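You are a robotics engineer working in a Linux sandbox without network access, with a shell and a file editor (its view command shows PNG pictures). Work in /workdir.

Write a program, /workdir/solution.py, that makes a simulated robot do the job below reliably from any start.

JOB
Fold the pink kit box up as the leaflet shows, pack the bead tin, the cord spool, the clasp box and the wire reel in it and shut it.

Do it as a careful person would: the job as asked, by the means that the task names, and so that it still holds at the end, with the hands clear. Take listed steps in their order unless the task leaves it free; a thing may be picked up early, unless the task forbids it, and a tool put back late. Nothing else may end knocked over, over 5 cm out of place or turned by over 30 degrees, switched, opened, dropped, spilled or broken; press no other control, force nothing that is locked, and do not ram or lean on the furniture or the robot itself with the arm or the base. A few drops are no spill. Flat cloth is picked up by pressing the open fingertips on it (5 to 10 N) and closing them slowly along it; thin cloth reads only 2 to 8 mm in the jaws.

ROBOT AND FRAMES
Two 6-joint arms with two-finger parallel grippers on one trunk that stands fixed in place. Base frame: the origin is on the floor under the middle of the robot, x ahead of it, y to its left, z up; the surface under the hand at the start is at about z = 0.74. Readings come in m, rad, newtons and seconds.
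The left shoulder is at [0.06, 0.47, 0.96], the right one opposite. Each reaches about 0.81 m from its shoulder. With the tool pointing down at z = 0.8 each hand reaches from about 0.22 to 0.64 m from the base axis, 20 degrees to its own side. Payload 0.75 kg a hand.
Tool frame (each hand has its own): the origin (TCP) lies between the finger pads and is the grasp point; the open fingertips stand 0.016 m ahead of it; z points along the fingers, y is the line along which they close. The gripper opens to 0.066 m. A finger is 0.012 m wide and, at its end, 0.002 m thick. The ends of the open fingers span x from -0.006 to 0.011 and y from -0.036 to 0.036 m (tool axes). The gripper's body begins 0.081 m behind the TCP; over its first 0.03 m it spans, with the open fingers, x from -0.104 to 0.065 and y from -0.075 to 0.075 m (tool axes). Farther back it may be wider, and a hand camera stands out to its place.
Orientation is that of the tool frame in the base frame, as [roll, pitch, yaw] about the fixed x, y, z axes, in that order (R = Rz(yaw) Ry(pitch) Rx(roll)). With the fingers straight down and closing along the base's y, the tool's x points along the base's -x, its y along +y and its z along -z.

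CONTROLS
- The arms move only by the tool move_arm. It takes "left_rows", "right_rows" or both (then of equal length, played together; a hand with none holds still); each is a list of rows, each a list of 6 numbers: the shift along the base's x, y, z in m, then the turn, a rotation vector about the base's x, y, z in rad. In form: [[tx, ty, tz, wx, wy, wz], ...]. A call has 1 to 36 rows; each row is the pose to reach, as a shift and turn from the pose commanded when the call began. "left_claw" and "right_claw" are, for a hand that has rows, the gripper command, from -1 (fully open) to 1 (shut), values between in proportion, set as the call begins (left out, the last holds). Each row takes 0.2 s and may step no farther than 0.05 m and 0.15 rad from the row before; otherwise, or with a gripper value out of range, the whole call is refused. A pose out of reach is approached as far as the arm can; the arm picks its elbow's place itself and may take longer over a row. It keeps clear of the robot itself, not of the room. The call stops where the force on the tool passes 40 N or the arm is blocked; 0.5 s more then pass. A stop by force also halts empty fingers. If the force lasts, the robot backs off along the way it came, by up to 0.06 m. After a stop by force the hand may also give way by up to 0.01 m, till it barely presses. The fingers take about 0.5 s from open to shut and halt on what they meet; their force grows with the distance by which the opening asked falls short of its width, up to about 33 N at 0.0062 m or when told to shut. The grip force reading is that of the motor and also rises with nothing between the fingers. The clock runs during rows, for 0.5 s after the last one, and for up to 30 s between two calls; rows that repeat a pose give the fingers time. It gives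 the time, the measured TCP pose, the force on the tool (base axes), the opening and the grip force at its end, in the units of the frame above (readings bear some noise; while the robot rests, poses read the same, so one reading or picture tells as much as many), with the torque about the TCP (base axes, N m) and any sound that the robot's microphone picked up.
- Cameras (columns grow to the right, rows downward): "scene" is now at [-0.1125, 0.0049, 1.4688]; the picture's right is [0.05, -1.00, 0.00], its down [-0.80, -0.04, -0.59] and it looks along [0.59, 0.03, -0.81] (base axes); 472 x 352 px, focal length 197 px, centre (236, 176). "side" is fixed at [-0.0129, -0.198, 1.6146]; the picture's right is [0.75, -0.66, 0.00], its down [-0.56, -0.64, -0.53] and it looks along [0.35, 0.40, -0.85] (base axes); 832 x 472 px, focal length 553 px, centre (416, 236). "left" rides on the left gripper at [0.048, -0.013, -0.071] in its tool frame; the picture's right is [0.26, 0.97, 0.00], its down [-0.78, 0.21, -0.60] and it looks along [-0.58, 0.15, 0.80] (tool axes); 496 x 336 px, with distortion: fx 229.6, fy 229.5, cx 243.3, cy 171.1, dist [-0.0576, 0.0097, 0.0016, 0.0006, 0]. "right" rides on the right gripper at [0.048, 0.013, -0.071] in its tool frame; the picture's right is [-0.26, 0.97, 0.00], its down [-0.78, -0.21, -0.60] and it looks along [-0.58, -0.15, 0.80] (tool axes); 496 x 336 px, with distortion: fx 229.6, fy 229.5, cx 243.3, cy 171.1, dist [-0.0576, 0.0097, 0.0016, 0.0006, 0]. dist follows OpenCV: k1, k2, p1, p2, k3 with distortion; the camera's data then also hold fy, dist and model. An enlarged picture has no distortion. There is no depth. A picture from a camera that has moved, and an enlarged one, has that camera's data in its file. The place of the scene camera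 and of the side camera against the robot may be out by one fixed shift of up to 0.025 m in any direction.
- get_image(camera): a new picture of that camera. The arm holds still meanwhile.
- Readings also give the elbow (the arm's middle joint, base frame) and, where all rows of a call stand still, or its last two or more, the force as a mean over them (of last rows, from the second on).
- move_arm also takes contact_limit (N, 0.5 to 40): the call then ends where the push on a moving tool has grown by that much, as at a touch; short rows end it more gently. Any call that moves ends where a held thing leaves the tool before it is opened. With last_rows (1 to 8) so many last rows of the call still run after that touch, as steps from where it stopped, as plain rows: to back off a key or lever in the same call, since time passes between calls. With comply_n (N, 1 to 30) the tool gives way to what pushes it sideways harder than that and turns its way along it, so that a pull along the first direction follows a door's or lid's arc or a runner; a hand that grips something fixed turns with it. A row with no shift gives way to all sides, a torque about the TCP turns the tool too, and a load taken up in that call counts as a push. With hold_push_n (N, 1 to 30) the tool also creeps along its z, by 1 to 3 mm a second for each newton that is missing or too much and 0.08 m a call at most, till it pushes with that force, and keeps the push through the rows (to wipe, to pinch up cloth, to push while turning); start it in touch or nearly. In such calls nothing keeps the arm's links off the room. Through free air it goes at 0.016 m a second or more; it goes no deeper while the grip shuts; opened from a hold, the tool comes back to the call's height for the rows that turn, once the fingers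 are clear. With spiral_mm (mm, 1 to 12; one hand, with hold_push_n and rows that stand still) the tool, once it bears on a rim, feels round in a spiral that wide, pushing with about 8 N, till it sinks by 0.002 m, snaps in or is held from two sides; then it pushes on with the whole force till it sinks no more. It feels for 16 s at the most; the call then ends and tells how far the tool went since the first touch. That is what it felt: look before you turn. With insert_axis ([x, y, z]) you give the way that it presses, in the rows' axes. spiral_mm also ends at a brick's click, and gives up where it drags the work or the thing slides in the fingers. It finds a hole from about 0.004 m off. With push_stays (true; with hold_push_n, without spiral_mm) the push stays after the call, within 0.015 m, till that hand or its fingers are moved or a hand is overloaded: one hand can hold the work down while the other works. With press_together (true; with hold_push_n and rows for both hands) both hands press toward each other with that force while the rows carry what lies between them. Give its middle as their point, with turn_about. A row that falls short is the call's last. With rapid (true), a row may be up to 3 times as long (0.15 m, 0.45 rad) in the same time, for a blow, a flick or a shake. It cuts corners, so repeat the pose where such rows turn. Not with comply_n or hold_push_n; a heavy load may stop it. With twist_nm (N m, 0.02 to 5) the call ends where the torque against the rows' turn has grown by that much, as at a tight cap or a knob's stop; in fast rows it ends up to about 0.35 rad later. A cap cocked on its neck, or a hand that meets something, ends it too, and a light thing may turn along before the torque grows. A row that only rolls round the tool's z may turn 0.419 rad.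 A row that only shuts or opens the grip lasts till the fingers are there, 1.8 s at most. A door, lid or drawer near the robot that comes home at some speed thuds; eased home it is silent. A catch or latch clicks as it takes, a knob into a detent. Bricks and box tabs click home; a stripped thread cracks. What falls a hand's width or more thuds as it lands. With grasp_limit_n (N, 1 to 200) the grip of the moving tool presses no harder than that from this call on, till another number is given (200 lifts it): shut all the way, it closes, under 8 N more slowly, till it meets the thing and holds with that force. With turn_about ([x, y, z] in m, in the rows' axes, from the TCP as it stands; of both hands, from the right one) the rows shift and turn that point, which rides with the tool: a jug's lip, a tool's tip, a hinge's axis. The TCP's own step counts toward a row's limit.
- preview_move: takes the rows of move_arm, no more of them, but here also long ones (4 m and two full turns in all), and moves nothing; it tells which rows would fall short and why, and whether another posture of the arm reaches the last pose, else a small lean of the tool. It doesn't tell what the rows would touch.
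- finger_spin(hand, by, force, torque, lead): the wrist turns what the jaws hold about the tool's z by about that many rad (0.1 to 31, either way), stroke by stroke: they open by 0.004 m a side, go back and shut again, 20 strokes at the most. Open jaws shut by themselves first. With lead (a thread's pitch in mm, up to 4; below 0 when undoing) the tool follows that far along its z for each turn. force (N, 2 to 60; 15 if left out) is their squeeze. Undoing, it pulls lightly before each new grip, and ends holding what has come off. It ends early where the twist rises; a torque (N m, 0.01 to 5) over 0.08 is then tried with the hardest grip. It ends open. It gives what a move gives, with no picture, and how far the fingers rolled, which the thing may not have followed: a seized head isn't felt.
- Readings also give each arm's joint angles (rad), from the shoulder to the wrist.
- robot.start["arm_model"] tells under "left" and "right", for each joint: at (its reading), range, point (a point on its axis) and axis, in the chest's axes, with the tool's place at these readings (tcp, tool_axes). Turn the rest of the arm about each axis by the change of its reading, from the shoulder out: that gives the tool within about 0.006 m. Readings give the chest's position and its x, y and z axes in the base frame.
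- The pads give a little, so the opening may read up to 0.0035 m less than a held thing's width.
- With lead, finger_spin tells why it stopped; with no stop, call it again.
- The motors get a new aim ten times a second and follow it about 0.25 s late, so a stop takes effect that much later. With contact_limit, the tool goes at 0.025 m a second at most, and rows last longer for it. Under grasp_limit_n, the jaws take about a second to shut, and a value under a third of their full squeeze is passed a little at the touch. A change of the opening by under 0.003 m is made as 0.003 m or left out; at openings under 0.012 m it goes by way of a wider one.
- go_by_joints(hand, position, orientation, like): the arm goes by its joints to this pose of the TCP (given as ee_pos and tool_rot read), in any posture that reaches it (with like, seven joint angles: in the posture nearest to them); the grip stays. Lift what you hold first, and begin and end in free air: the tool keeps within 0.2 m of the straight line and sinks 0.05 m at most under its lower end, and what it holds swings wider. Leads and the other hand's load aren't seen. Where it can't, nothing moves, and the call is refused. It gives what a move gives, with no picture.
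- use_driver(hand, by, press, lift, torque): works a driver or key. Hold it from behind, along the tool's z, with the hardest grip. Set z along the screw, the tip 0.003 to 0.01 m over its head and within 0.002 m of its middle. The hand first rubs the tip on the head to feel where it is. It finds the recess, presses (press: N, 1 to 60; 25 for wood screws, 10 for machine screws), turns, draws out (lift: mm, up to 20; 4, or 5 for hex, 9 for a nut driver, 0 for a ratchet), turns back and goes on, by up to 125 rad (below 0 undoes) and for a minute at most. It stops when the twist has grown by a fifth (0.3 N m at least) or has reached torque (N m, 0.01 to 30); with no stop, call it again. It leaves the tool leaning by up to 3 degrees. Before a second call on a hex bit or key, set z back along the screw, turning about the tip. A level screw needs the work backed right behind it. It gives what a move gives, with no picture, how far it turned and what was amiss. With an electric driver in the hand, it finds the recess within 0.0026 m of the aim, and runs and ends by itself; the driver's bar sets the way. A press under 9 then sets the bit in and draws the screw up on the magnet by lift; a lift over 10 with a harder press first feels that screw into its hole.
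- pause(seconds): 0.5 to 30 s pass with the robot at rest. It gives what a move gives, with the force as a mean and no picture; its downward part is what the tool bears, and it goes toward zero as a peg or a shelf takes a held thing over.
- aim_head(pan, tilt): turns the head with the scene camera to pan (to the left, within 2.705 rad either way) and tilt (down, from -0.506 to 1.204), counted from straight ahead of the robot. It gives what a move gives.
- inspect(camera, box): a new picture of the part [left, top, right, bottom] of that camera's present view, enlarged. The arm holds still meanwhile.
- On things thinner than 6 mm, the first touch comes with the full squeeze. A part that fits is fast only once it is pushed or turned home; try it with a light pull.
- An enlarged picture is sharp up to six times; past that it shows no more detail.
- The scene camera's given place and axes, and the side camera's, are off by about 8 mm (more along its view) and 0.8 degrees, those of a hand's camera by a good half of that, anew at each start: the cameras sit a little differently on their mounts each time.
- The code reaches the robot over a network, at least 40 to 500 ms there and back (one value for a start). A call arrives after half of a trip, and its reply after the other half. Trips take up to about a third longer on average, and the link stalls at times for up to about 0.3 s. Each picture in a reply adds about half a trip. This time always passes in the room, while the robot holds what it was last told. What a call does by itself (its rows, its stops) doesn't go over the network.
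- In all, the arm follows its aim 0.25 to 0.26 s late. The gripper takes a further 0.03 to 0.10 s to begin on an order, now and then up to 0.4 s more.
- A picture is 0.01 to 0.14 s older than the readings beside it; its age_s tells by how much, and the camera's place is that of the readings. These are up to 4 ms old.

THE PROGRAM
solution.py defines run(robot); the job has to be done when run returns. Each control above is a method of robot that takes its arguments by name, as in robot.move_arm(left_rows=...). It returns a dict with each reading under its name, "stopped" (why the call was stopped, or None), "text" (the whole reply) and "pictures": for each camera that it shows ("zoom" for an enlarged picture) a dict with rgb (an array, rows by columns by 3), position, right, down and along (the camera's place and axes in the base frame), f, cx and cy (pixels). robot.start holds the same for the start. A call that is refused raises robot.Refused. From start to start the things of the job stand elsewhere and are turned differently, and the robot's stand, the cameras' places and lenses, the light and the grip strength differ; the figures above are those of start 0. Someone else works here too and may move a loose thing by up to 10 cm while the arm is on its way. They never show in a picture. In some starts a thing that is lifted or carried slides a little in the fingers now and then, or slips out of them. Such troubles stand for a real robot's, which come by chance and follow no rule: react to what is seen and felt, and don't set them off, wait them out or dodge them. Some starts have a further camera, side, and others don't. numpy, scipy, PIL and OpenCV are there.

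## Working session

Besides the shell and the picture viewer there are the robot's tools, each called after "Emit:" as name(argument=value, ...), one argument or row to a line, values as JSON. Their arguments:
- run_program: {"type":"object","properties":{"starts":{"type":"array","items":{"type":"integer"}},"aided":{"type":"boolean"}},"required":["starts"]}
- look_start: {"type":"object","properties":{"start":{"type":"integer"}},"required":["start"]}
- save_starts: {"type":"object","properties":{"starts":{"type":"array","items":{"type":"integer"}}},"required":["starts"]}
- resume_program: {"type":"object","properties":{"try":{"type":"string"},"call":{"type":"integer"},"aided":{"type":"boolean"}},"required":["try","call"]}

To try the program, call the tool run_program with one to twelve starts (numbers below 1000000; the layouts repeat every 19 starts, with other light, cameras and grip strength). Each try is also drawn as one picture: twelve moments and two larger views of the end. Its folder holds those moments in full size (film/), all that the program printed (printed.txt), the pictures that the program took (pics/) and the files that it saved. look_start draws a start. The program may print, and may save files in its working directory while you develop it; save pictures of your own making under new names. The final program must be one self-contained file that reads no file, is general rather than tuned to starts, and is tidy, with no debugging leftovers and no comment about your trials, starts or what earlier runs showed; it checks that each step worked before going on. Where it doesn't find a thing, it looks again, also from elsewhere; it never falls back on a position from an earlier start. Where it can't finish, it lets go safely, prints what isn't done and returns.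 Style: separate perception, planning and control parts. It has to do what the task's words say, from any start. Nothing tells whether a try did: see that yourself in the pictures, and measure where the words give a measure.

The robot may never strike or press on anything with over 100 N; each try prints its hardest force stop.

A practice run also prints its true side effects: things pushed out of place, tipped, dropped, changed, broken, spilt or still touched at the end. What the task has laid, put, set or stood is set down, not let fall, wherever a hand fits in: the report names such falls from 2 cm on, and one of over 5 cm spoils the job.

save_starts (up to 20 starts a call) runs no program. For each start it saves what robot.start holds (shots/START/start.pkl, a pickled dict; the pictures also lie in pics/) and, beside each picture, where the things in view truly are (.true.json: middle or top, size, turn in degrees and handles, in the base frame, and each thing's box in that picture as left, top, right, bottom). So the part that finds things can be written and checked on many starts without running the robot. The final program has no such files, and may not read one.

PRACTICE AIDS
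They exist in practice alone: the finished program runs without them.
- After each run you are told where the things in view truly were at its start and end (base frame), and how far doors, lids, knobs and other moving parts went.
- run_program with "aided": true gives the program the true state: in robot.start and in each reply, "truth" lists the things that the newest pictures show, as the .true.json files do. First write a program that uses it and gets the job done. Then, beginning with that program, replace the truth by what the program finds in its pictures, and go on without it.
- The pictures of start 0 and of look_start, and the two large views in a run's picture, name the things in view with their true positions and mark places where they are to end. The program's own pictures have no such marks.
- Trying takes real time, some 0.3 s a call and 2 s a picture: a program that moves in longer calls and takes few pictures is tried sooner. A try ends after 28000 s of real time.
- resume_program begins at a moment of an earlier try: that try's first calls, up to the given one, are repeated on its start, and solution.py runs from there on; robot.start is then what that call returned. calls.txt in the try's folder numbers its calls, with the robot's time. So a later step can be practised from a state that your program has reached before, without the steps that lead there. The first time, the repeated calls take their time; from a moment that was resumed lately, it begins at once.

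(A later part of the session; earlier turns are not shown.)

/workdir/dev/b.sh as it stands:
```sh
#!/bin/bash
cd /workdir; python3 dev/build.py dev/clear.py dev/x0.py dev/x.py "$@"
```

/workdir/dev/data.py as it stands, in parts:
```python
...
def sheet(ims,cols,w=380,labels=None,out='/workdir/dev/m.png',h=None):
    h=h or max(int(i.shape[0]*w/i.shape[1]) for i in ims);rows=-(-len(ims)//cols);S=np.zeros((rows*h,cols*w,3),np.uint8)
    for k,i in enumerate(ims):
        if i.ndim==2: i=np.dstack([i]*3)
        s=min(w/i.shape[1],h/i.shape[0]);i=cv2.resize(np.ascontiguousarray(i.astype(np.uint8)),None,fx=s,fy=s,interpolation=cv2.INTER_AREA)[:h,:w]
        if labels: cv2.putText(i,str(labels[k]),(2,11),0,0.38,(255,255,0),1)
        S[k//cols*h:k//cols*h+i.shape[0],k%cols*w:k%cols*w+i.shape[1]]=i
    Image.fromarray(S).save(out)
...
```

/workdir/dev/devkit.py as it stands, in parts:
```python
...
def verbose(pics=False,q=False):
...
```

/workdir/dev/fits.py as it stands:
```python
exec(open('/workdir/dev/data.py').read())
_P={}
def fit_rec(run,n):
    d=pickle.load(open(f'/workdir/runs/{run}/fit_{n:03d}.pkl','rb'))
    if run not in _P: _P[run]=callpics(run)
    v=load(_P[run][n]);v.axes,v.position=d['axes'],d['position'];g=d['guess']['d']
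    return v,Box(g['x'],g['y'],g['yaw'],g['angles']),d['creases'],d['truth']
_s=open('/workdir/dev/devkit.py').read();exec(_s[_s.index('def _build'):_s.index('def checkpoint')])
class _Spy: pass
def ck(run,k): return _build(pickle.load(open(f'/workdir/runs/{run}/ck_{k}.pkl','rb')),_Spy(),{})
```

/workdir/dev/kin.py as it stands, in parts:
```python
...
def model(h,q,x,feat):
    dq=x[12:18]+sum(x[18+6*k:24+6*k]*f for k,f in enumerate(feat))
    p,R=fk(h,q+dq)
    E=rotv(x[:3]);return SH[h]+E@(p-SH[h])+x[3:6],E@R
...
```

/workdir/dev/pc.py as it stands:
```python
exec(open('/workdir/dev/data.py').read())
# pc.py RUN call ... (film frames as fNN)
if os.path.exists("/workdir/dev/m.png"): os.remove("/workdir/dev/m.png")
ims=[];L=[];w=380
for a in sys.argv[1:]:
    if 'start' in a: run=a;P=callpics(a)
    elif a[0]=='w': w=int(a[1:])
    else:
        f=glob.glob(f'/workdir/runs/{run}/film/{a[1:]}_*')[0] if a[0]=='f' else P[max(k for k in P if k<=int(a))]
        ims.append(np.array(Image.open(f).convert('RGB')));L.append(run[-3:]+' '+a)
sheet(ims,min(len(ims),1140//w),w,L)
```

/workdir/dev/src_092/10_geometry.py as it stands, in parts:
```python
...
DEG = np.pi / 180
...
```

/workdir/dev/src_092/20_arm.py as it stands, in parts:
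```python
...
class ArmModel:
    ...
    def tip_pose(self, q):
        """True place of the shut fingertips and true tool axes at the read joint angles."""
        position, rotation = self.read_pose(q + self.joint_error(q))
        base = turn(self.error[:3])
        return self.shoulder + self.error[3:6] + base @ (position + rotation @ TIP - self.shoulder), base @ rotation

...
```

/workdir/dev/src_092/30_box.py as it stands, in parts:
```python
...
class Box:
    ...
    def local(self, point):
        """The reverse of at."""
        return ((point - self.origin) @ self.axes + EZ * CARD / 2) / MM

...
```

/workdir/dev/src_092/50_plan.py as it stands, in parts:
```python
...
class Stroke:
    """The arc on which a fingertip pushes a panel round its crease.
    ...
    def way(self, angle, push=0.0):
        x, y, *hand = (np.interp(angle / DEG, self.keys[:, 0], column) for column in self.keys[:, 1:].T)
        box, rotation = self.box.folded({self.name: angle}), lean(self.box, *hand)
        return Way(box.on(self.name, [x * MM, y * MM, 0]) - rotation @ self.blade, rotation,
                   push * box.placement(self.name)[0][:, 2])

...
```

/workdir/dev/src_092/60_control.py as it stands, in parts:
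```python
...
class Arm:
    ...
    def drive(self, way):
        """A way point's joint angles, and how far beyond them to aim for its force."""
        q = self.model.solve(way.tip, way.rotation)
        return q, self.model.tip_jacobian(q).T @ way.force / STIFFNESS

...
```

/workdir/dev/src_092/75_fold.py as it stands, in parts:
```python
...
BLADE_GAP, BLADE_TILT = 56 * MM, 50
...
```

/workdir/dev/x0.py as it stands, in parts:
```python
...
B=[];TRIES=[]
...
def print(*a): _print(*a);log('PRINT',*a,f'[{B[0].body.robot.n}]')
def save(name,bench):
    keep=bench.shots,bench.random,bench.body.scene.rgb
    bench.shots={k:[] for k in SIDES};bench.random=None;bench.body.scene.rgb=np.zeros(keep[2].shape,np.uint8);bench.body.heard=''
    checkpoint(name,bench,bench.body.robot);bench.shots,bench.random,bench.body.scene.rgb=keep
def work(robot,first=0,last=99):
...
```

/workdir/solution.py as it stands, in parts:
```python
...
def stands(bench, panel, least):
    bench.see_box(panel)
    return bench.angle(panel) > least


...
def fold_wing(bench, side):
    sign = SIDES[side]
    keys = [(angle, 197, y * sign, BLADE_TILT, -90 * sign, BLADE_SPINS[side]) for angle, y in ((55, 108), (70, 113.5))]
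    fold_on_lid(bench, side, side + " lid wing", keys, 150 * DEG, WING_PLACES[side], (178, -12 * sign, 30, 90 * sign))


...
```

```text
truly, at the end (base frame, m): pink kit box middle [0.341, 0.099, 0.741], turned 0.0 degrees; bead tin middle [0.379, 0.132, 0.752], turned -148.0 degrees; pink kit box inside top [0.341, 0.101, 0.743], turned 0.0 degrees; cord spool middle [0.377, 0.076, 0.752], turned -146.0 degrees; clasp box middle [0.309, 0.075, 0.752], turned -89.0 degrees; wire reel middle [0.311, 0.135, 0.751], turned -144.0 degrees; pink kit box left back ear middle [0.281, 0.168, 0.765], turned to 89.4 degrees (shut 90.0, open 0.0); pink kit box back wall middle [0.341, 0.172, 0.765], turned to 87.3 degrees (shut 90.0, open 0.0); pink kit box lid middle [0.341, 0.107, 0.788], turned to 92.8 degrees (shut 90.0, open 0.0); pink kit box right back ear middle [0.402, 0.167, 0.765], turned to 89.5 degrees (shut 90.0, open 0.0); pink kit box left lid wing middle [0.259, 0.104, 0.771], turned to 90.0 degrees (shut 90.0, open 0.0); pink kit box left side middle [0.254, 0.1, 0.765], turned to 89.2 degrees (shut 90.0, open 0.0); pink kit box right lid wing middle [0.423, 0.103, 0.771], turned to 89.2 degrees (shut 90.0, open 0.0); pink kit box right side middle [0.428, 0.099, 0.765], turned to 89.2 degrees (shut 90.0, open 0.0); pink kit box wall top middle [0.34, 0.031, 0.789], turned to 82.8 degrees (shut 90.0, open 0.0); pink kit box lid flap middle [0.34, 0.039, 0.769], turned to 86.8 degrees (shut 90.0, open 0.0)
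truly, parts that move: pink kit box left side turns from 90 (shut) to 0 (open) degrees: 0 at the start, 0 to 146.9 on the way, 89.2 at the end; pink kit box front wall turns from 90 (shut) to 0 (open) degrees: -0 at the start, -0 to 91.8 on the way, 89.4 at the end; pink kit box back wall turns from 90 (shut) to 0 (open) degrees: -0 at the start, -0.9 to 90.6 on the way, 87.3 at the end; pink kit box left front ear turns from 90 (shut) to 0 (open) degrees: -0 at the start, -28.5 to 160.1 on the way, 89.6 at the end; pink kit box wall top turns from 90 (shut) to 0 (open) degrees: -0 at the start, -0.1 to 98.5 on the way, 82.8 at the end; pink kit box left back ear turns from 90 (shut) to 0 (open) degrees: 0 at the start, -28.5 to 151.1 on the way, 89.4 at the end; pink kit box right side turns from 90 (shut) to 0 (open) degrees: 0 at the start, 0 to 148.5 on the way, 89.2 at the end; pink kit box inner wall turns from 90 (shut) to 0 (open) degrees: 0 at the start, 0 to 99.9 on the way, 96.3 at the end
The box is folded, packed and shut.

start 406: the program ran to its end; ended at 855 s after 459 calls; force stops 0; side effects: kit board was pushed out of place; picture: runs/092_start406/film.png
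truly, at the start (base frame, m): pink kit box middle [0.347, 0.189, 0.741], turned -125.0 degrees; bead tin middle [0.381, -0.132, 0.759], turned -5.0 degrees; pink kit box inside top [0.349, 0.188, 0.743], turned -125.0 degrees; cord spool middle [0.302, -0.125, 0.759], turned -5.0 degrees; clasp box middle [0.294, -0.204, 0.759], turned -5.0 degrees; wire reel middle [0.374, -0.212, 0.758], turned -5.0 degrees; goods board middle [0.338, -0.168, 0.745], turned -5.0 degrees; pink kit box right side middle [0.284, 0.099, 0.741], turned to 0.0 degrees (shut 90.0, open 0.0); pink kit box right back ear middle [0.361, 0.044, 0.741], turned to 0.0 degrees (shut 90.0, open 0.0); pink kit box right front ear middle [0.204, 0.155, 0.741], turned to -0.0 degrees (shut 90.0, open 0.0); pink kit box front wall middle [0.27, 0.244, 0.741], turned to -0.0 degrees (shut 90.0, open 0.0); pink kit box back wall middle [0.425, 0.134, 0.741], turned to -0.0 degrees (shut 90.0, open 0.0); pink kit box wall top middle [0.248, 0.259, 0.741], turned to -0.0 degrees (shut 90.0, open 0.0); pink kit box right lid wing middle [0.443, -0.001, 0.741], turned to 0.0 degrees (shut 90.0, open 0.0); pink kit box inner wall middle [0.226, 0.275, 0.741], turned to 0.0 degrees (shut 90.0, open 0.0); pink kit box lid middle [0.499, 0.082, 0.741], turned to 0.0 degrees (shut 90.0, open 0.0)
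truly, at the end (base frame, m): pink kit box middle [0.316, 0.02, 0.742], turned -87.0 degrees; bead tin middle [0.445, -0.345, 0.759], turned -6.0 degrees; pink kit box inside top [0.318, 0.02, 0.743], turned -87.0 degrees; cord spool middle [0.366, -0.337, 0.759], turned -6.0 degrees; clasp box middle [0.358, -0.416, 0.759], turned -6.0 degrees; wire reel middle [0.437, -0.424, 0.758], turned -6.0 degrees; pink kit box right side middle [0.32, -0.067, 0.765], turned to 88.8 degrees (shut 90.0, open 0.0); pink kit box left side middle [0.311, 0.107, 0.765], turned to 88.8 degrees (shut 90.0, open 0.0); goods board middle [0.401, -0.381, 0.745], turned -6.0 degrees; pink kit box right front ear middle [0.251, -0.042, 0.766], turned to 89.6 degrees (shut 90.0, open 0.0); pink kit box left front ear middle [0.245, 0.074, 0.766], turned to 89.6 degrees (shut 90.0, open 0.0); pink kit box right back ear middle [0.388, -0.037, 0.766], turned to 88.5 degrees (shut 90.0, open 0.0); pink kit box left back ear middle [0.383, 0.084, 0.766], turned to 84.6 degrees (shut 90.0, open 0.0); pink kit box wall top middle [0.247, 0.016, 0.789], turned to 79.4 degrees (shut 90.0, open 0.0); pink kit box inner wall middle [0.251, 0.016, 0.767], turned to 99.6 degrees (shut 90.0, open 0.0); pink kit box front wall middle [0.244, 0.016, 0.765], turned to 89.5 degrees (shut 90.0, open 0.0)
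truly, parts that move: pink kit box right side turns from 90 (shut) to 0 (open) degrees: 0 at the start, 0 to 146.5 on the way, 88.8 at the end; pink kit box right back ear turns from 90 (shut) to 0 (open) degrees: 0 at the start, -27.9 to 151.7 on the way, 88.5 at the end; pink kit box right front ear turns from 90 (shut) to 0 (open) degrees: -0 at the start, -27.9 to 155.9 on the way, 89.6 at the end; pink kit box front wall turns from 90 (shut) to 0 (open) degrees: -0 at the start, -0 to 91.4 on the way, 89.5 at the end; pink kit box back wall turns from 90 (shut) to 0 (open) degrees: -0 at the start, -0.8 to 3 on the way, -0 at the end; pink kit box wall top turns from 90 (shut) to 0 (open) degrees: -0 at the start, -0.1 to 98.3 on the way, 79.4 at the end; pink kit box right lid wing turns from 90 (shut) to 0 (open) degrees: 0 at the start, 0 to 145 on the way, 68.3 at the end; pink kit box inner wall turns from 90 (shut) to 0 (open) degrees: 0 at the start, 0 to 100.9 on the way, 99.6 at the end
Not done: fold the lid's right wing up; fold the lid's left wing up; fold the back wall up; pack the bead tin, the cord spool, the clasp box, the wire reel; shut the lid; put the goods board back; leave the lid shut

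start 407: the program ran to its end; ended at 1115 s after 568 calls; force stops 0; side effects: none; picture: runs/092_start407/film.png
truly, at the start (base frame, m): pink kit box middle [0.344, 0.175, 0.741], turned -97.0 degrees; bead tin middle [0.473, -0.086, 0.759], turned -15.0 degrees; pink kit box inside top [0.346, 0.175, 0.743], turned -97.0 degrees; cord spool middle [0.395, -0.066, 0.759], turned -15.0 degrees; clasp box middle [0.375, -0.143, 0.759], turned -15.0 degrees; wire reel middle [0.452, -0.164, 0.758], turned -15.0 degrees; goods board middle [0.424, -0.115, 0.745], turned -15.0 degrees; pink kit box front wall middle [0.249, 0.186, 0.741], turned to -0.0 degrees (shut 90.0, open 0.0); pink kit box right side middle [0.331, 0.066, 0.741], turned to 0.0 degrees (shut 90.0, open 0.0); pink kit box wall top middle [0.223, 0.189, 0.741], turned to -0.0 degrees (shut 90.0, open 0.0); pink kit box right front ear middle [0.235, 0.077, 0.741], turned to -0.0 degrees (shut 90.0, open 0.0); pink kit box back wall middle [0.439, 0.164, 0.741], turned to -0.0 degrees (shut 90.0, open 0.0); pink kit box inner wall middle [0.196, 0.192, 0.741], turned to -0.0 degrees (shut 90.0, open 0.0); pink kit box left side middle [0.357, 0.284, 0.741], turned to 0.0 degrees (shut 90.0, open 0.0); pink kit box right back ear middle [0.425, 0.055, 0.741], turned to 0.0 degrees (shut 90.0, open 0.0); pink kit box left front ear middle [0.26, 0.296, 0.741], turned to -0.0 degrees (shut 90.0, open 0.0)
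truly, at the end (base frame, m): pink kit box middle [0.348, 0.081, 0.741], turned -2.0 degrees; bead tin middle [0.384, 0.11, 0.752], turned 74.0 degrees; pink kit box inside top [0.348, 0.083, 0.743], turned -2.0 degrees; cord spool middle [0.315, 0.115, 0.752], turned 79.0 degrees; clasp box middle [0.315, 0.06, 0.752], turned 90.0 degrees; wire reel middle [0.382, 0.054, 0.751], turned 72.0 degrees; pink kit box left back ear middle [0.29, 0.152, 0.765], turned to 89.4 degrees (shut 90.0, open 0.0); pink kit box back wall middle [0.351, 0.154, 0.765], turned to 87.3 degrees (shut 90.0, open 0.0); pink kit box lid middle [0.349, 0.088, 0.788], turned to 92.8 degrees (shut 90.0, open 0.0); pink kit box left lid wing middle [0.266, 0.088, 0.771], turned to 88.1 degrees (shut 90.0, open 0.0); pink kit box right back ear middle [0.411, 0.147, 0.765], turned to 89.5 degrees (shut 90.0, open 0.0); pink kit box left side middle [0.262, 0.084, 0.765], turned to 89.2 degrees (shut 90.0, open 0.0); pink kit box right lid wing middle [0.431, 0.082, 0.771], turned to 89.7 degrees (shut 90.0, open 0.0); pink kit box right side middle [0.435, 0.078, 0.765], turned to 89.2 degrees (shut 90.0, open 0.0); pink kit box wall top middle [0.346, 0.013, 0.789], turned to 83.2 degrees (shut 90.0, open 0.0); pink kit box lid flap middle [0.346, 0.021, 0.769], turned to 86.8 degrees (shut 90.0, open 0.0)
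truly, parts that move: pink kit box front wall turns from 90 (shut) to 0 (open) degrees: -0 at the start, -0 to 91.3 on the way, 89.4 at the end; pink kit box right side turns from 90 (shut) to 0 (open) degrees: 0 at the start, 0 to 147.2 on the way, 89.2 at the end; pink kit box wall top turns from 90 (shut) to 0 (open) degrees: -0 at the start, -0.1 to 98.9 on the way, 83.2 at the end; pink kit box right front ear turns from 90 (shut) to 0 (open) degrees: -0 at the start, -29.9 to 159 on the way, 89.6 at the end; pink kit box back wall turns from 90 (shut) to 0 (open) degrees: -0 at the start, -1.2 to 90.6 on the way, 87.3 at the end; pink kit box inner wall turns from 90 (shut) to 0 (open) degrees: -0 at the start, -0 to 99.8 on the way, 95.9 at the end; pink kit box left side turns from 90 (shut) to 0 (open) degrees: 0 at the start, -0.2 to 145.8 on the way, 89.2 at the end; pink kit box right back ear turns from 90 (shut) to 0 (open) degrees: 0 at the start, -29.9 to 158.1 on the way, 89.5 at the end
The box is folded, packed and shut.

start 408: the program ran to its end; ended at 1036 s after 556 calls; force stops 0; side effects: none; picture: runs/092_start408/film.png
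truly, at the start (base frame, m): pink kit box middle [0.357, 0.127, 0.741], turned -85.0 degrees; bead tin middle [0.421, -0.058, 0.759], turned 13.0 degrees; pink kit box inside top [0.359, 0.128, 0.743], turned -85.0 degrees; cord spool middle [0.343, -0.076, 0.759], turned 13.0 degrees; clasp box middle [0.361, -0.154, 0.759], turned 13.0 degrees; wire reel middle [0.439, -0.135, 0.758], turned 13.0 degrees; goods board middle [0.391, -0.106, 0.745], turned 13.0 degrees; pink kit box front wall middle [0.263, 0.119, 0.741], turned to -0.0 degrees (shut 90.0, open 0.0); pink kit box wall top middle [0.236, 0.117, 0.741], turned to -0.0 degrees (shut 90.0, open 0.0); pink kit box left side middle [0.348, 0.237, 0.741], turned to 0.0 degrees (shut 90.0, open 0.0); pink kit box inner wall middle [0.209, 0.115, 0.741], turned to 0.0 degrees (shut 90.0, open 0.0); pink kit box left front ear middle [0.251, 0.229, 0.741], turned to -0.0 degrees (shut 90.0, open 0.0); pink kit box right side middle [0.367, 0.018, 0.741], turned to 0.0 degrees (shut 90.0, open 0.0); pink kit box back wall middle [0.452, 0.136, 0.741], turned to -0.0 degrees (shut 90.0, open 0.0); pink kit box right front ear middle [0.27, 0.009, 0.741], turned to -0.0 degrees (shut 90.0, open 0.0); pink kit box left back ear middle [0.442, 0.245, 0.741], turned to 0.0 degrees (shut 90.0, open 0.0)
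truly, at the end (base frame, m): pink kit box middle [0.343, 0.091, 0.741], turned 0.0 degrees; bead tin middle [0.31, 0.12, 0.752], turned 105.0 degrees; pink kit box inside top [0.343, 0.092, 0.743], turned 0.0 degrees; cord spool middle [0.376, 0.125, 0.752], turned 103.0 degrees; clasp box middle [0.379, 0.067, 0.752], turned 89.0 degrees; wire reel middle [0.31, 0.067, 0.751], turned 102.0 degrees; pink kit box left back ear middle [0.283, 0.159, 0.765], turned to 89.5 degrees (shut 90.0, open 0.0); pink kit box back wall middle [0.343, 0.163, 0.765], turned to 87.3 degrees (shut 90.0, open 0.0); pink kit box lid middle [0.343, 0.098, 0.788], turned to 92.7 degrees (shut 90.0, open 0.0); pink kit box right back ear middle [0.403, 0.159, 0.765], turned to 89.5 degrees (shut 90.0, open 0.0); pink kit box left lid wing middle [0.26, 0.095, 0.771], turned to 88.5 degrees (shut 90.0, open 0.0); pink kit box left side middle [0.256, 0.091, 0.765], turned to 89.2 degrees (shut 90.0, open 0.0); pink kit box right lid wing middle [0.425, 0.095, 0.771], turned to 89.5 degrees (shut 90.0, open 0.0); pink kit box right side middle [0.43, 0.09, 0.765], turned to 89.2 degrees (shut 90.0, open 0.0); pink kit box wall top middle [0.343, 0.022, 0.789], turned to 81.8 degrees (shut 90.0, open 0.0); pink kit box lid flap middle [0.343, 0.03, 0.769], turned to 86.9 degrees (shut 90.0, open 0.0)
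truly, parts that move: pink kit box front wall turns from 90 (shut) to 0 (open) degrees: -0 at the start, -0.1 to 91.1 on the way, 89.4 at the end; pink kit box wall top turns from 90 (shut) to 0 (open) degrees: -0 at the start, -0.1 to 98.2 on the way, 81.8 at the end; pink kit box left side turns from 90 (shut) to 0 (open) degrees: 0 at the start, 0 to 146.5 on the way, 89.2 at the end; pink kit box inner wall turns from 90 (shut) to 0 (open) degrees: 0 at the start, 0 to 99.9 on the way, 97.2 at the end; pink kit box left front ear turns from 90 (shut) to 0 (open) degrees: -0 at the start, -27.9 to 154.6 on the way, 89.6 at the end; pink kit box right side turns from 90 (shut) to 0 (open) degrees: 0 at the start, 0 to 147.2 on the way, 89.2 at the end; pink kit box back wall turns from 90 (shut) to 0 (open) degrees: -0 at the start, -1.3 to 90.6 on the way, 87.3 at the end; pink kit box right front ear turns from 90 (shut) to 0 (open) degrees: -0 at the start, -30.1 to 155.4 on the way, 89.6 at the end
The box is folded, packed and shut.

start 409: the program ran to its end; ended at 1073 s after 572 calls; force stops 0; side effects: none; picture: runs/092_start409/film.png
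truly, at the start (base frame, m): pink kit box middle [0.28, 0.178, 0.741], turned -92.0 degrees; bead tin middle [0.354, -0.004, 0.759], turned 81.0 degrees; pink kit box inside top [0.281, 0.178, 0.743], turned -92.0 degrees; cord spool middle [0.341, -0.083, 0.759], turned 81.0 degrees; clasp box middle [0.42, -0.096, 0.759], turned 81.0 degrees; wire reel middle [0.433, -0.017, 0.758], turned 81.0 degrees; goods board middle [0.387, -0.05, 0.745], turned 81.0 degrees; pink kit box back wall middle [0.375, 0.175, 0.741], turned to -0.0 degrees (shut 90.0, open 0.0); pink kit box right side middle [0.276, 0.068, 0.741], turned to 0.0 degrees (shut 90.0, open 0.0); pink kit box right back ear middle [0.37, 0.065, 0.741], turned to 0.0 degrees (shut 90.0, open 0.0); pink kit box lid middle [0.465, 0.172, 0.741], turned to -0.0 degrees (shut 90.0, open 0.0); pink kit box front wall middle [0.184, 0.182, 0.741], turned to -0.0 degrees (shut 90.0, open 0.0); pink kit box right lid wing middle [0.464, 0.072, 0.741], turned to 0.0 degrees (shut 90.0, open 0.0); pink kit box right front ear middle [0.178, 0.072, 0.741], turned to -0.0 degrees (shut 90.0, open 0.0); pink kit box left side middle [0.284, 0.288, 0.741], turned to 0.0 degrees (shut 90.0, open 0.0); pink kit box left back ear middle [0.378, 0.285, 0.741], turned to 0.0 degrees (shut 90.0, open 0.0)
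truly, at the end (base frame, m): pink kit box middle [0.335, 0.143, 0.741], turned 1.0 degrees; bead tin middle [0.303, 0.176, 0.752], turned 171.0 degrees; pink kit box inside top [0.335, 0.145, 0.743], turned 1.0 degrees; cord spool middle [0.305, 0.121, 0.752], turned 171.0 degrees; clasp box middle [0.372, 0.121, 0.752], turned 90.0 degrees; wire reel middle [0.372, 0.179, 0.751], turned 170.0 degrees; pink kit box left back ear middle [0.274, 0.211, 0.765], turned to 89.4 degrees (shut 90.0, open 0.0); pink kit box back wall middle [0.334, 0.216, 0.765], turned to 87.3 degrees (shut 90.0, open 0.0); pink kit box lid middle [0.335, 0.15, 0.788], turned to 92.8 degrees (shut 90.0, open 0.0); pink kit box left lid wing middle [0.253, 0.147, 0.771], turned to 89.7 degrees (shut 90.0, open 0.0); pink kit box left side middle [0.248, 0.142, 0.765], turned to 89.2 degrees (shut 90.0, open 0.0); pink kit box right back ear middle [0.395, 0.212, 0.765], turned to 89.4 degrees (shut 90.0, open 0.0); pink kit box wall top middle [0.336, 0.075, 0.789], turned to 83.5 degrees (shut 90.0, open 0.0); pink kit box right lid wing middle [0.418, 0.148, 0.771], turned to 87.9 degrees (shut 90.0, open 0.0); pink kit box left front ear middle [0.278, 0.074, 0.765], turned to 89.6 degrees (shut 90.0, open 0.0); pink kit box lid flap middle [0.336, 0.083, 0.769], turned to 86.8 degrees (shut 90.0, open 0.0)
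truly, parts that move: pink kit box back wall turns from 90 (shut) to 0 (open) degrees: -0 at the start, -1 to 90.6 on the way, 87.3 at the end; pink kit box right side turns from 90 (shut) to 0 (open) degrees: 0 at the start, -0.1 to 146.9 on the way, 89.2 at the end; pink kit box right back ear turns from 90 (shut) to 0 (open) degrees: 0 at the start, -28.7 to 152.7 on the way, 89.4 at the end; pink kit box lid turns from 90 (shut) to 0 (open) degrees: -0 at the start, -0.1 to 92.8 on the way, 92.8 at the end; pink kit box front wall turns from 90 (shut) to 0 (open) degrees: -0 at the start, -0 to 90.8 on the way, 89.4 at the end; pink kit box right lid wing turns from 90 (shut) to 0 (open) degrees: 0 at the start, 0 to 150.3 on the way, 87.9 at the end; pink kit box right front ear turns from 90 (shut) to 0 (open) degrees: -0 at the start, -28.7 to 154.1 on the way, 89.6 at the end; pink kit box left side turns from 90 (shut) to 0 (open) degrees: 0 at the start, -0.1 to 147.3 on the way, 89.2 at the end
The box is folded, packed and shut.
```

```bash
cd /workdir && cp solution.py dev/final_092.py; awk '$1>=340 && $4!="move_arm"{printf "%s:%s ",$1,substr($4,1,3)}' runs/092_start406/calls.txt; echo; for r in runs/079_* runs/086_*; do grep -o "[rl]lw:[0-9]* " $r/out.txt | tr -d '\n'; echo -n "| "; done
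```

```text
343:ins 346:pau 352:ins 353:ins 354:ins 356:ins 368:ins 373:ins 378:pau 384:ins 389:ins 394:ins 403:pau 409:ins 414:ins 419:ins 428:pau 434:ins 439:ins 444:ins 453:pau 459:ins 
rlw:13 rlw:88 llw:15 llw:87 | rlw:13 rlw:89 llw:13 llw:87 | rlw:13 rlw:84 llw:13 llw:87 | | rlw:13 rlw:88 llw:13 llw:91 | | rlw:12 rlw:86 llw:13 llw:87 | rlw:13 rlw:86 llw:13 llw:87 | rlw:13 rlw:89 llw:21 llw:87 | rlw:13 rlw:87 llw:13 llw:87 | rlw:13 rlw:89 llw:13 llw:87 | rlw:16 rlw:92 llw:15 llw:87 | rlw:13 rlw:85 llw:13 llw:87 | rlw:13 rlw:88 llw:13 llw:89 | rlw:13 rlw:88 llw:19 llw:91 | rlw:13 rlw:90 llw:13 llw:87 | rlw:13 rlw:87 llw:16 llw:87 | rlw:13 rlw:89 llw:13 llw:87 | 
```

```bash
cd /workdir && sed -n '356,384p' runs/092_start406/calls.txt | awk '{printf "%s@%s ",$1,$2}'; ls runs/092_start406/film; python3 dev/pc.py 092_start406 356 368 373 384 389 394 409 459 w330
```

```text
356@685.0 357@686.8 358@688.9 359@692.5 360@695.4 361@696.5 362@698.5 363@699.6 364@701.2 365@702.7 366@703.5 367@705.8 368@705.9 369@707.6 370@708.8 371@710.1 372@710.9 373@711.0 374@714.5 375@715.4 376@716.2 377@717.0 378@722.7 379@725.3 380@726.6 381@727.6 382@729.3 383@733.6 384@733.7 00_0s.png
01_33s.png
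02_65s.png
03_108s.png
04_151s.png
05_202s.png
06_276s.png
07_385s.png
08_538s.png
09_633s.png
10_743s.png
11_855s.png
```

View /workdir/dev/m.png

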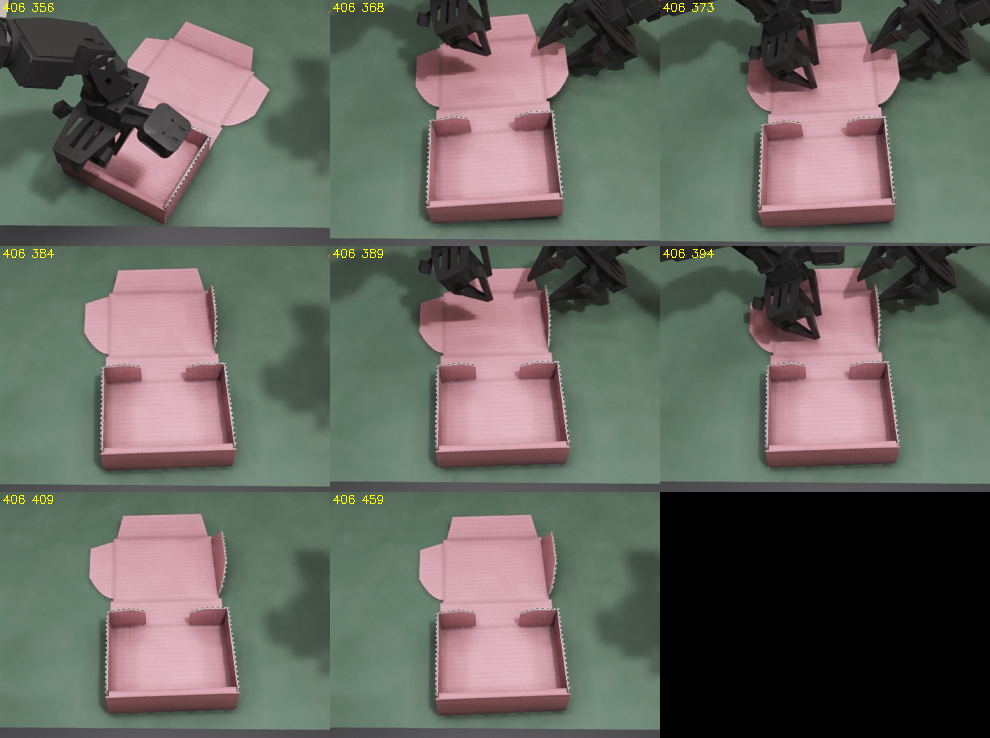

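```bash
cd /workdir && cat > dev/x.py <<'E'
def main(robot):
    work(robot,0,14);b=B[0];save(14,b);verbose(True)
    for k in range(2):
        log('TRY',k);fold_wing(b,'right');stands(b,'right lid wing',82);save(f'14{k}',b)
E
dev/b.sh && python3 -c "import ast;ast.parse(open('/workdir/solution.py').read());print('ok')"; grep -n "wing\|\" side\|flap" dev/src/30_box.py | head
```

```text
ok
27:           "lid flap": ("lid", (251.5, 0), (1, 0), both_halves([(251.5, 77.8), (291.6, 65.4)]))}
31:                ("front ear", side + " side", (-68.1, 111), (-1, 0),
33:                ("back ear", side + " side", (68.1, 111), (1, 0),
35:                ("lid wing", "lid", (185, 82.2), (0, 1),
```

Emit:
run_program(
  starts=[406],
  aided=true,
)

```text
start 406: the program ran to its end; ended at 770 s after 439 calls; force stops 0; side effects: kit board was pushed out of place; picture: runs/093_start406/film.png
truly, at the start (base frame, m): pink kit box middle [0.347, 0.189, 0.741], turned -125.0 degrees; bead tin middle [0.381, -0.132, 0.759], turned -5.0 degrees; pink kit box inside top [0.349, 0.188, 0.743], turned -125.0 degrees; cord spool middle [0.302, -0.125, 0.759], turned -5.0 degrees; clasp box middle [0.294, -0.204, 0.759], turned -5.0 degrees; wire reel middle [0.374, -0.212, 0.758], turned -5.0 degrees; goods board middle [0.338, -0.168, 0.745], turned -5.0 degrees; pink kit box right side middle [0.284, 0.099, 0.741], turned to 0.0 degrees (shut 90.0, open 0.0); pink kit box right back ear middle [0.361, 0.044, 0.741], turned to 0.0 degrees (shut 90.0, open 0.0); pink kit box right front ear middle [0.204, 0.155, 0.741], turned to -0.0 degrees (shut 90.0, open 0.0); pink kit box front wall middle [0.27, 0.244, 0.741], turned to -0.0 degrees (shut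 90.0, open 0.0); pink kit box back wall middle [0.425, 0.134, 0.741], turned to -0.0 degrees (shut 90.0, open 0.0); pink kit box wall top middle [0.248, 0.259, 0.741], turned to -0.0 degrees (shut 90.0, open 0.0); pink kit box right lid wing middle [0.443, -0.001, 0.741], turned to 0.0 degrees (shut 90.0, open 0.0); pink kit box inner wall middle [0.226, 0.275, 0.741], turned to 0.0 degrees (shut 90.0, open 0.0); pink kit box lid middle [0.499, 0.082, 0.741], turned to 0.0 degrees (shut 90.0, open 0.0)
truly, at the end (base frame, m): pink kit box middle [0.318, 0.007, 0.742], turned -89.0 degrees; bead tin middle [0.447, -0.344, 0.759], turned -6.0 degrees; pink kit box inside top [0.32, 0.007, 0.743], turned -89.0 degrees; cord spool middle [0.367, -0.336, 0.759], turned -6.0 degrees; clasp box middle [0.359, -0.416, 0.759], turned -6.0 degrees; wire reel middle [0.439, -0.424, 0.758], turned -6.0 degrees; pink kit box right side middle [0.319, -0.08, 0.765], turned to 88.9 degrees (shut 90.0, open 0.0); goods board middle [0.403, -0.38, 0.745], turned -6.0 degrees; pink kit box right front ear middle [0.25, -0.052, 0.766], turned to 89.6 degrees (shut 90.0, open 0.0); pink kit box left side middle [0.317, 0.094, 0.765], turned to 88.9 degrees (shut 90.0, open 0.0); pink kit box right back ear middle [0.387, -0.053, 0.765], turned to 89.2 degrees (shut 90.0, open 0.0); pink kit box left front ear middle [0.249, 0.064, 0.766], turned to 89.6 degrees (shut 90.0, open 0.0); pink kit box wall top middle [0.25, 0.006, 0.789], turned to 82.3 degrees (shut 90.0, open 0.0); pink kit box inner wall middle [0.253, 0.006, 0.766], turned to 96.8 degrees (shut 90.0, open 0.0); pink kit box front wall middle [0.246, 0.006, 0.765], turned to 89.4 degrees (shut 90.0, open 0.0); pink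 kit box left back ear middle [0.388, 0.068, 0.765], turned to 85.1 degrees (shut 90.0, open 0.0)
truly, parts that move: pink kit box right side turns from 90 (shut) to 0 (open) degrees: 0 at the start, 0 to 147.2 on the way, 88.9 at the end; pink kit box right back ear turns from 90 (shut) to 0 (open) degrees: 0 at the start, -29.6 to 152.3 on the way, 89.2 at the end; pink kit box right front ear turns from 90 (shut) to 0 (open) degrees: -0 at the start, -29.6 to 157.4 on the way, 89.6 at the end; pink kit box front wall turns from 90 (shut) to 0 (open) degrees: -0 at the start, -0 to 91.3 on the way, 89.4 at the end; pink kit box back wall turns from 90 (shut) to 0 (open) degrees: -0 at the start, -0.9 to 1.6 on the way, -0 at the end; pink kit box wall top turns from 90 (shut) to 0 (open) degrees: -0 at the start, -0.1 to 98.9 on the way, 82.3 at the end; pink kit box right lid wing turns from 90 (shut) to 0 (open) degrees: 0 at the start, 0 to 161.2 on the way, 95.9 at the end; pink kit box inner wall turns from 90 (shut) to 0 (open) degrees: 0 at the start, 0 to 99.3 on the way, 96.8 at the end
DONE
```

```bash
cd /workdir && sed -n '35,37p' dev/src/30_box.py; sed -n '/^CHECKPOINT 14 /,$p' runs/093_start406/out.txt | grep -v "uneasy" | grep "TRY\|CHECK\|^box\| r \[" | sed -E 's/ (fw|iw|lbe|lfe|ls|rbe|rfe|rs|wt|lf)=[-0-9]+//g; s/ tilt 0//' | cut -c1-130
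```

```text
                ("lid wing", "lid", (185, 82.2), (0, 1),
                 [(126.1, 82.2), (127.7, 90), (133, 98), (142, 106), (153, 113), (168.4, 121), (231.1, 121),
                  (246.3, 82.2)])):
CHECKPOINT 14 call 356
TRY 0
box 339 31 -25.4 agree 0.88 err [0.6 0.1] -0.1 [359 t680]
 . 366 hover r [ 196.8 -120.8   73.9] e[-0.2 -0.8 -1.1] g56 F[-6. -2.  2.] [367 t691] tilt 4
 . 368 get_under r [ 197.2 -121.    40.2] e[ 0.2 -1.   0.3] g56 F[-5. -1.  3.] [369 t692] tilt 4
 . 370 get_under r [195.8 -89.4  28.4] e[-1.2  0.7  0.6] g56 F[-6. -5.  3.] [371 t695] tilt 4
box 333 -17 0.4 agree 0.76 err [3.  1.4] -0.0 [382 t703] tilt 3
box 332 -17 -0.4 agree 0.88 rlw:13 err [0.6 0.5] -0.1 [391 t709] llw=2 rlw=14
 . 392 crease r [198.4 -41.3  40. ] e[ 1.4 -3.2 -0.2] g56 F[-6. -7.  6.] [393 t713] llw=2 rlw=147
 . 394 crease r [198.4 -40.6  38.7] e[ 1.4 -2.4 -1.5] g57 F[-2. -5.  4.] [395 t714] llw=2 rlw=150
 . 397 crease r [195.8 -78.1  47.1] e[-1.2 -0.1  0.4] g56 F[-0.  1.  2.] [398 t722] llw=2 rlw=89
 . 399 fold_on_lid r [ 198.  -113.7   46.7] e[ 1.  -0.6  0.1] g56 F[ 5.  3. -3.] [400 t724] llw=2 rlw=89
 . 401 fold_on_lid r [ 196.9 -115.    89.2] e[-0.1 -1.9 -0.8] g56 F[ 5.  2. -2.] [402 t725] llw=2 rlw=89
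 . 405 park l [-54.7 294.8 199.9] e[-0.7 -1.8 -0.1] g51 F[ 3. -2.  1.] r [ -49.4 -264.   198.8] e[ 0.7 -0.5 -1.2] g56 F[4. 3. 0.] 
box 333 -16 0.3 agree 0.90 rlw:87 err [0.9 0.8] 0.3 [407 t732]
CHECKPOINT 140 call 407
TRY 1
 . 408 hover r [ 195.5 -110.1   74.6] e[-1.5 -2.5 -0.4] g56 F[-6. -2.  2.] [409 t735] llw=2 rlw=89
 . 410 get_under r [ 197.4 -109.    64.6] e[ 0.4 -1.4 -0. ] g56 F[-7. -2.  2.] [411 t736] llw=2 rlw=89
 . 412 get_under r [195.3 -78.4  53.5] e[-1.7 -0.8  0.8] g56 F[-6. -3.  2.] [413 t738] llw=2 rlw=89
box 333 -16 0.3 agree 0.89 err [1.  0.7] 0.2 [416 t743] llw=2 rlw=89
box 334 -17 0.2 agree 0.89 rlw:87 err [0.6 1. ] 0.2 [425 t749] llw=2 rlw=89
 . 426 crease r [190.7 -34.5  37.7] e[-6.3  3.6 -2.5] g56 F[-8. -6.  5.] [427 t751] llw=2 rlw=160
 . 429 crease r [196.8 -77.8  46. ] e[-0.2  0.3 -0.7] g56 F[1. 2. 1.] [430 t760] llw=2 rlw=96
 . 431 fold_on_lid r [ 197.5 -113.5   47. ] e[ 0.5 -0.4  0.4] g56 F[ 7.  3. -4.] [432 t761] llw=1 rlw=96
 . 433 fold_on_lid r [ 196.3 -114.    91.2] e[-0.7 -0.9  1.2] g56 F[ 7.  3. -4.] [434 t762] llw=1 rlw=96
 . 437 park l [-51.9 297.4 200.5] e[ 0.7 -0.2  0.5] g51 F[ 4. -2.  1.] r [ -54.1 -263.3  198.9] e[ 0.1 -0.9 -1.1] g56 F[ 4.  3. -0
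box 334 -17 0.2 agree 0.89 rlw:94 err [0.5 0.9] 0.2 [439 t769]
CHECKPOINT 141 call 439
```

```bash
cd /workdir && sed -n '385,409p' runs/092_start406/calls.txt | awk '{printf "%s@%s ",$1,$2}'; cat > solution.py <<'E'
def run(robot):
    s=robot.start
    for h in('left','right'): print(h,s[h+'_ee_pos'],s[h+'_tool_rot'],s[h+'_ft_force'])
    r=robot.inspect(camera='scene',box=[200,140,280,200])
    print([(t['name'][13:],t['now']) for t in r['truth'] if 'now' in t and ('lid' in t['name'] or 'back wall' in t['name'])])
    robot.get_image(camera='right');robot.get_image(camera='left')
E
```

```text
385@736.6 386@737.4 387@739.5 388@743.3 389@743.5 390@745.2 391@746.5 392@747.7 393@748.6 394@748.7 395@751.1 396@752.0 397@752.8 398@753.7 399@754.6 400@755.4 401@756.5 402@757.3 403@763.0 404@765.6 405@766.9 406@767.9 407@769.6 408@773.8 409@774.0 
```

Emit:
resume_program(
  try="092_start406",
  call=395,
  aided=true,
)

```text
start 406: the program ran to its end; ended at 752 s after 3 calls; force stops 0; side effects: kit board was pushed out of place; kit box lid is still touched; kit box right dust is still touched; picture: runs/094_start406/film.png
truly, at the start (base frame, m): pink kit box middle [0.347, 0.189, 0.741], turned -125.0 degrees; bead tin middle [0.381, -0.132, 0.759], turned -5.0 degrees; pink kit box inside top [0.349, 0.188, 0.743], turned -125.0 degrees; cord spool middle [0.302, -0.125, 0.759], turned -5.0 degrees; clasp box middle [0.294, -0.204, 0.759], turned -5.0 degrees; wire reel middle [0.374, -0.212, 0.758], turned -5.0 degrees; goods board middle [0.338, -0.168, 0.745], turned -5.0 degrees; pink kit box right side middle [0.284, 0.099, 0.741], turned to 0.0 degrees (shut 90.0, open 0.0); pink kit box right back ear middle [0.361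, 0.044, 0.741], turned to 0.0 degrees (shut 90.0, open 0.0); pink kit box right front ear middle [0.204, 0.155, 0.741], turned to -0.0 degrees (shut 90.0, open 0.0); pink kit box front wall middle [0.27, 0.244, 0.741], turned to -0.0 degrees (shut 90.0, open 0.0); pink kit box back wall middle [0.425, 0.134, 0.741], turned to -0.0 degrees (shut 90.0, open 0.0); pink kit box wall top middle [0.248, 0.259, 0.741], turned to -0.0 degrees (shut 90.0, open 0.0); pink kit box right lid wing middle [0.443, -0.001, 0.741], turned to 0.0 degrees (shut 90.0, open 0.0); pink kit box inner wall middle [0.226, 0.275, 0.741], turned to 0.0 degrees (shut 90.0, open 0.0); pink kit box lid middle [0.499, 0.082, 0.741], turned to 0.0 degrees (shut 90.0, open 0.0)
truly, at the end (base frame, m): pink kit box middle [0.318, 0.018, 0.742], turned -87.0 degrees; bead tin middle [0.445, -0.345, 0.759], turned -6.0 degrees; pink kit box inside top [0.32, 0.018, 0.743], turned -87.0 degrees; cord spool middle [0.366, -0.337, 0.759], turned -6.0 degrees; clasp box middle [0.358, -0.416, 0.759], turned -6.0 degrees; wire reel middle [0.437, -0.424, 0.758], turned -6.0 degrees; pink kit box lid middle [0.503, 0.027, 0.741], turned to 0.0 degrees (shut 90.0, open 0.0); pink kit box right lid wing middle [0.51, -0.056, 0.759], turned to 85.5 degrees (shut 90.0, open 0.0); pink kit box back wall middle [0.413, 0.022, 0.741], turned to -0.0 degrees (shut 90.0, open 0.0); pink kit box left lid wing middle [0.501, 0.127, 0.742], turned to 1.4 degrees (shut 90.0, open 0.0); pink kit box lid flap middle [0.583, 0.031, 0.755], turned to 44.8 degrees (shut 90.0, open 0.0); pink kit box left back ear middle [0.386, 0.082, 0.766], turned to 84.6 degrees (shut 90.0, open 0.0); pink kit box right back ear middle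 [0.39, -0.039, 0.766], turned to 88.5 degrees (shut 90.0, open 0.0); pink kit box left side middle [0.314, 0.105, 0.765], turned to 88.8 degrees (shut 90.0, open 0.0); pink kit box right side middle [0.322, -0.069, 0.765], turned to 88.8 degrees (shut 90.0, open 0.0); pink kit box inner wall middle [0.254, 0.015, 0.767], turned to 99.6 degrees (shut 90.0, open 0.0)
truly, parts that move: pink kit box right side turns from 90 (shut) to 0 (open) degrees: 0 at the start, 0 to 146.5 on the way, 88.8 at the end; pink kit box right back ear turns from 90 (shut) to 0 (open) degrees: 0 at the start, -27.9 to 151.7 on the way, 88.5 at the end; pink kit box right front ear turns from 90 (shut) to 0 (open) degrees: -0 at the start, -27.9 to 155.9 on the way, 89.6 at the end; pink kit box front wall turns from 90 (shut) to 0 (open) degrees: -0 at the start, -0 to 91.4 on the way, 89.5 at the end; pink kit box back wall turns from 90 (shut) to 0 (open) degrees: -0 at the start, -0.8 to 3 on the way, -0 at the end; pink kit box wall top turns from 90 (shut) to 0 (open) degrees: -0 at the start, -0.1 to 98.3 on the way, 79.4 at the end; pink kit box right lid wing turns from 90 (shut) to 0 (open) degrees: 0 at the start, 0 to 145 on the way, 85.5 at the end; pink kit box inner wall turns from 90 (shut) to 0 (open) degrees: 0 at the start, 0 to 100.9 on the way, 99.6 at the end
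left [0.4887, 0.0417, 0.7597] [-3.063, 0.505, 1.55] [-2.2, 1.4, 9.5]
right [0.5214, -0.0132, 0.8032] [2.265, 0.049, -3.091] [-7.3, -5.0, 4.0]
[('lid', 0.0), ('right lid wing', 85.5), ('back wall', -0.0), ('left lid wing', 1.4), ('lid flap', 44.8)]
```

```bash
cd /workdir && python3 - <<'E'
exec(open('/workdir/dev/fits.py').read())
sheet([np.array(Image.open(p).convert('RGB')) for p in sorted(glob.glob('runs/094_start406/pics/*.png'))[-3:]],3,400)
E
```

```text
(no output)
```

View /workdir/dev/m.png

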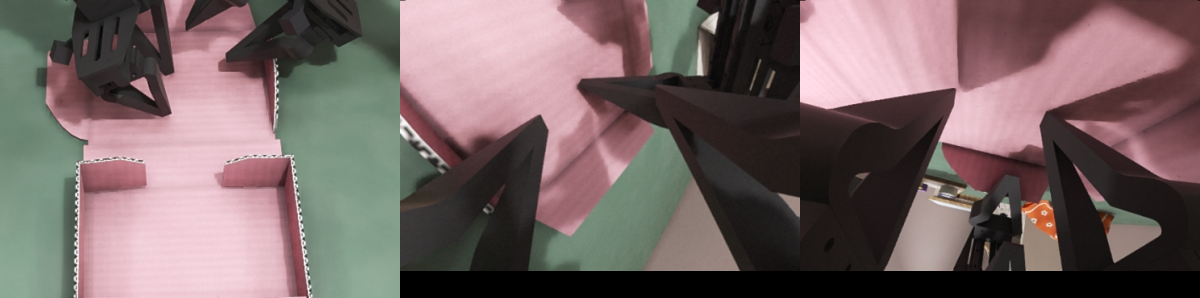

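```bash
cd /workdir && cat > /tmp/a.py <<'E'
exec(open('/workdir/dev/fits.py').read())
b=ck('093_start406',140);arm=b.body.arms['right']
s=Stroke(b.box,'right lid wing',[(a,197,-y,BLADE_TILT,90,180) for a,y in((55,108),(70,113.5))],BLADE_GAP)
push=s.spring*150*DEG
for a in(60,70,80,90,100):
    w=s.way(a*DEG,push);q,d=arm.drive(w);p=arm.model.tip_pose(q+d)
    print(a,round(push,1),b.box.local(w.tip+w.rotation@s.blade),b.box.local(p[0]+p[1]@s.blade))
E
python3 /tmp/a.py
```

```text
60 4.5 [197.   -96.02  25.33] [189.92 -83.56  30.13]
70 4.5 [197.   -92.91  30.81] [188.78 -79.85  34.79]
80 4.5 [197.   -87.64  32.22] [187.84 -74.38  35.26]
90 4.5 [197.  -82.2  32.7] [187.19 -69.14  34.68]
100 4.5 [197.   -76.76  32.22] [186.84 -64.31  33.07]
```

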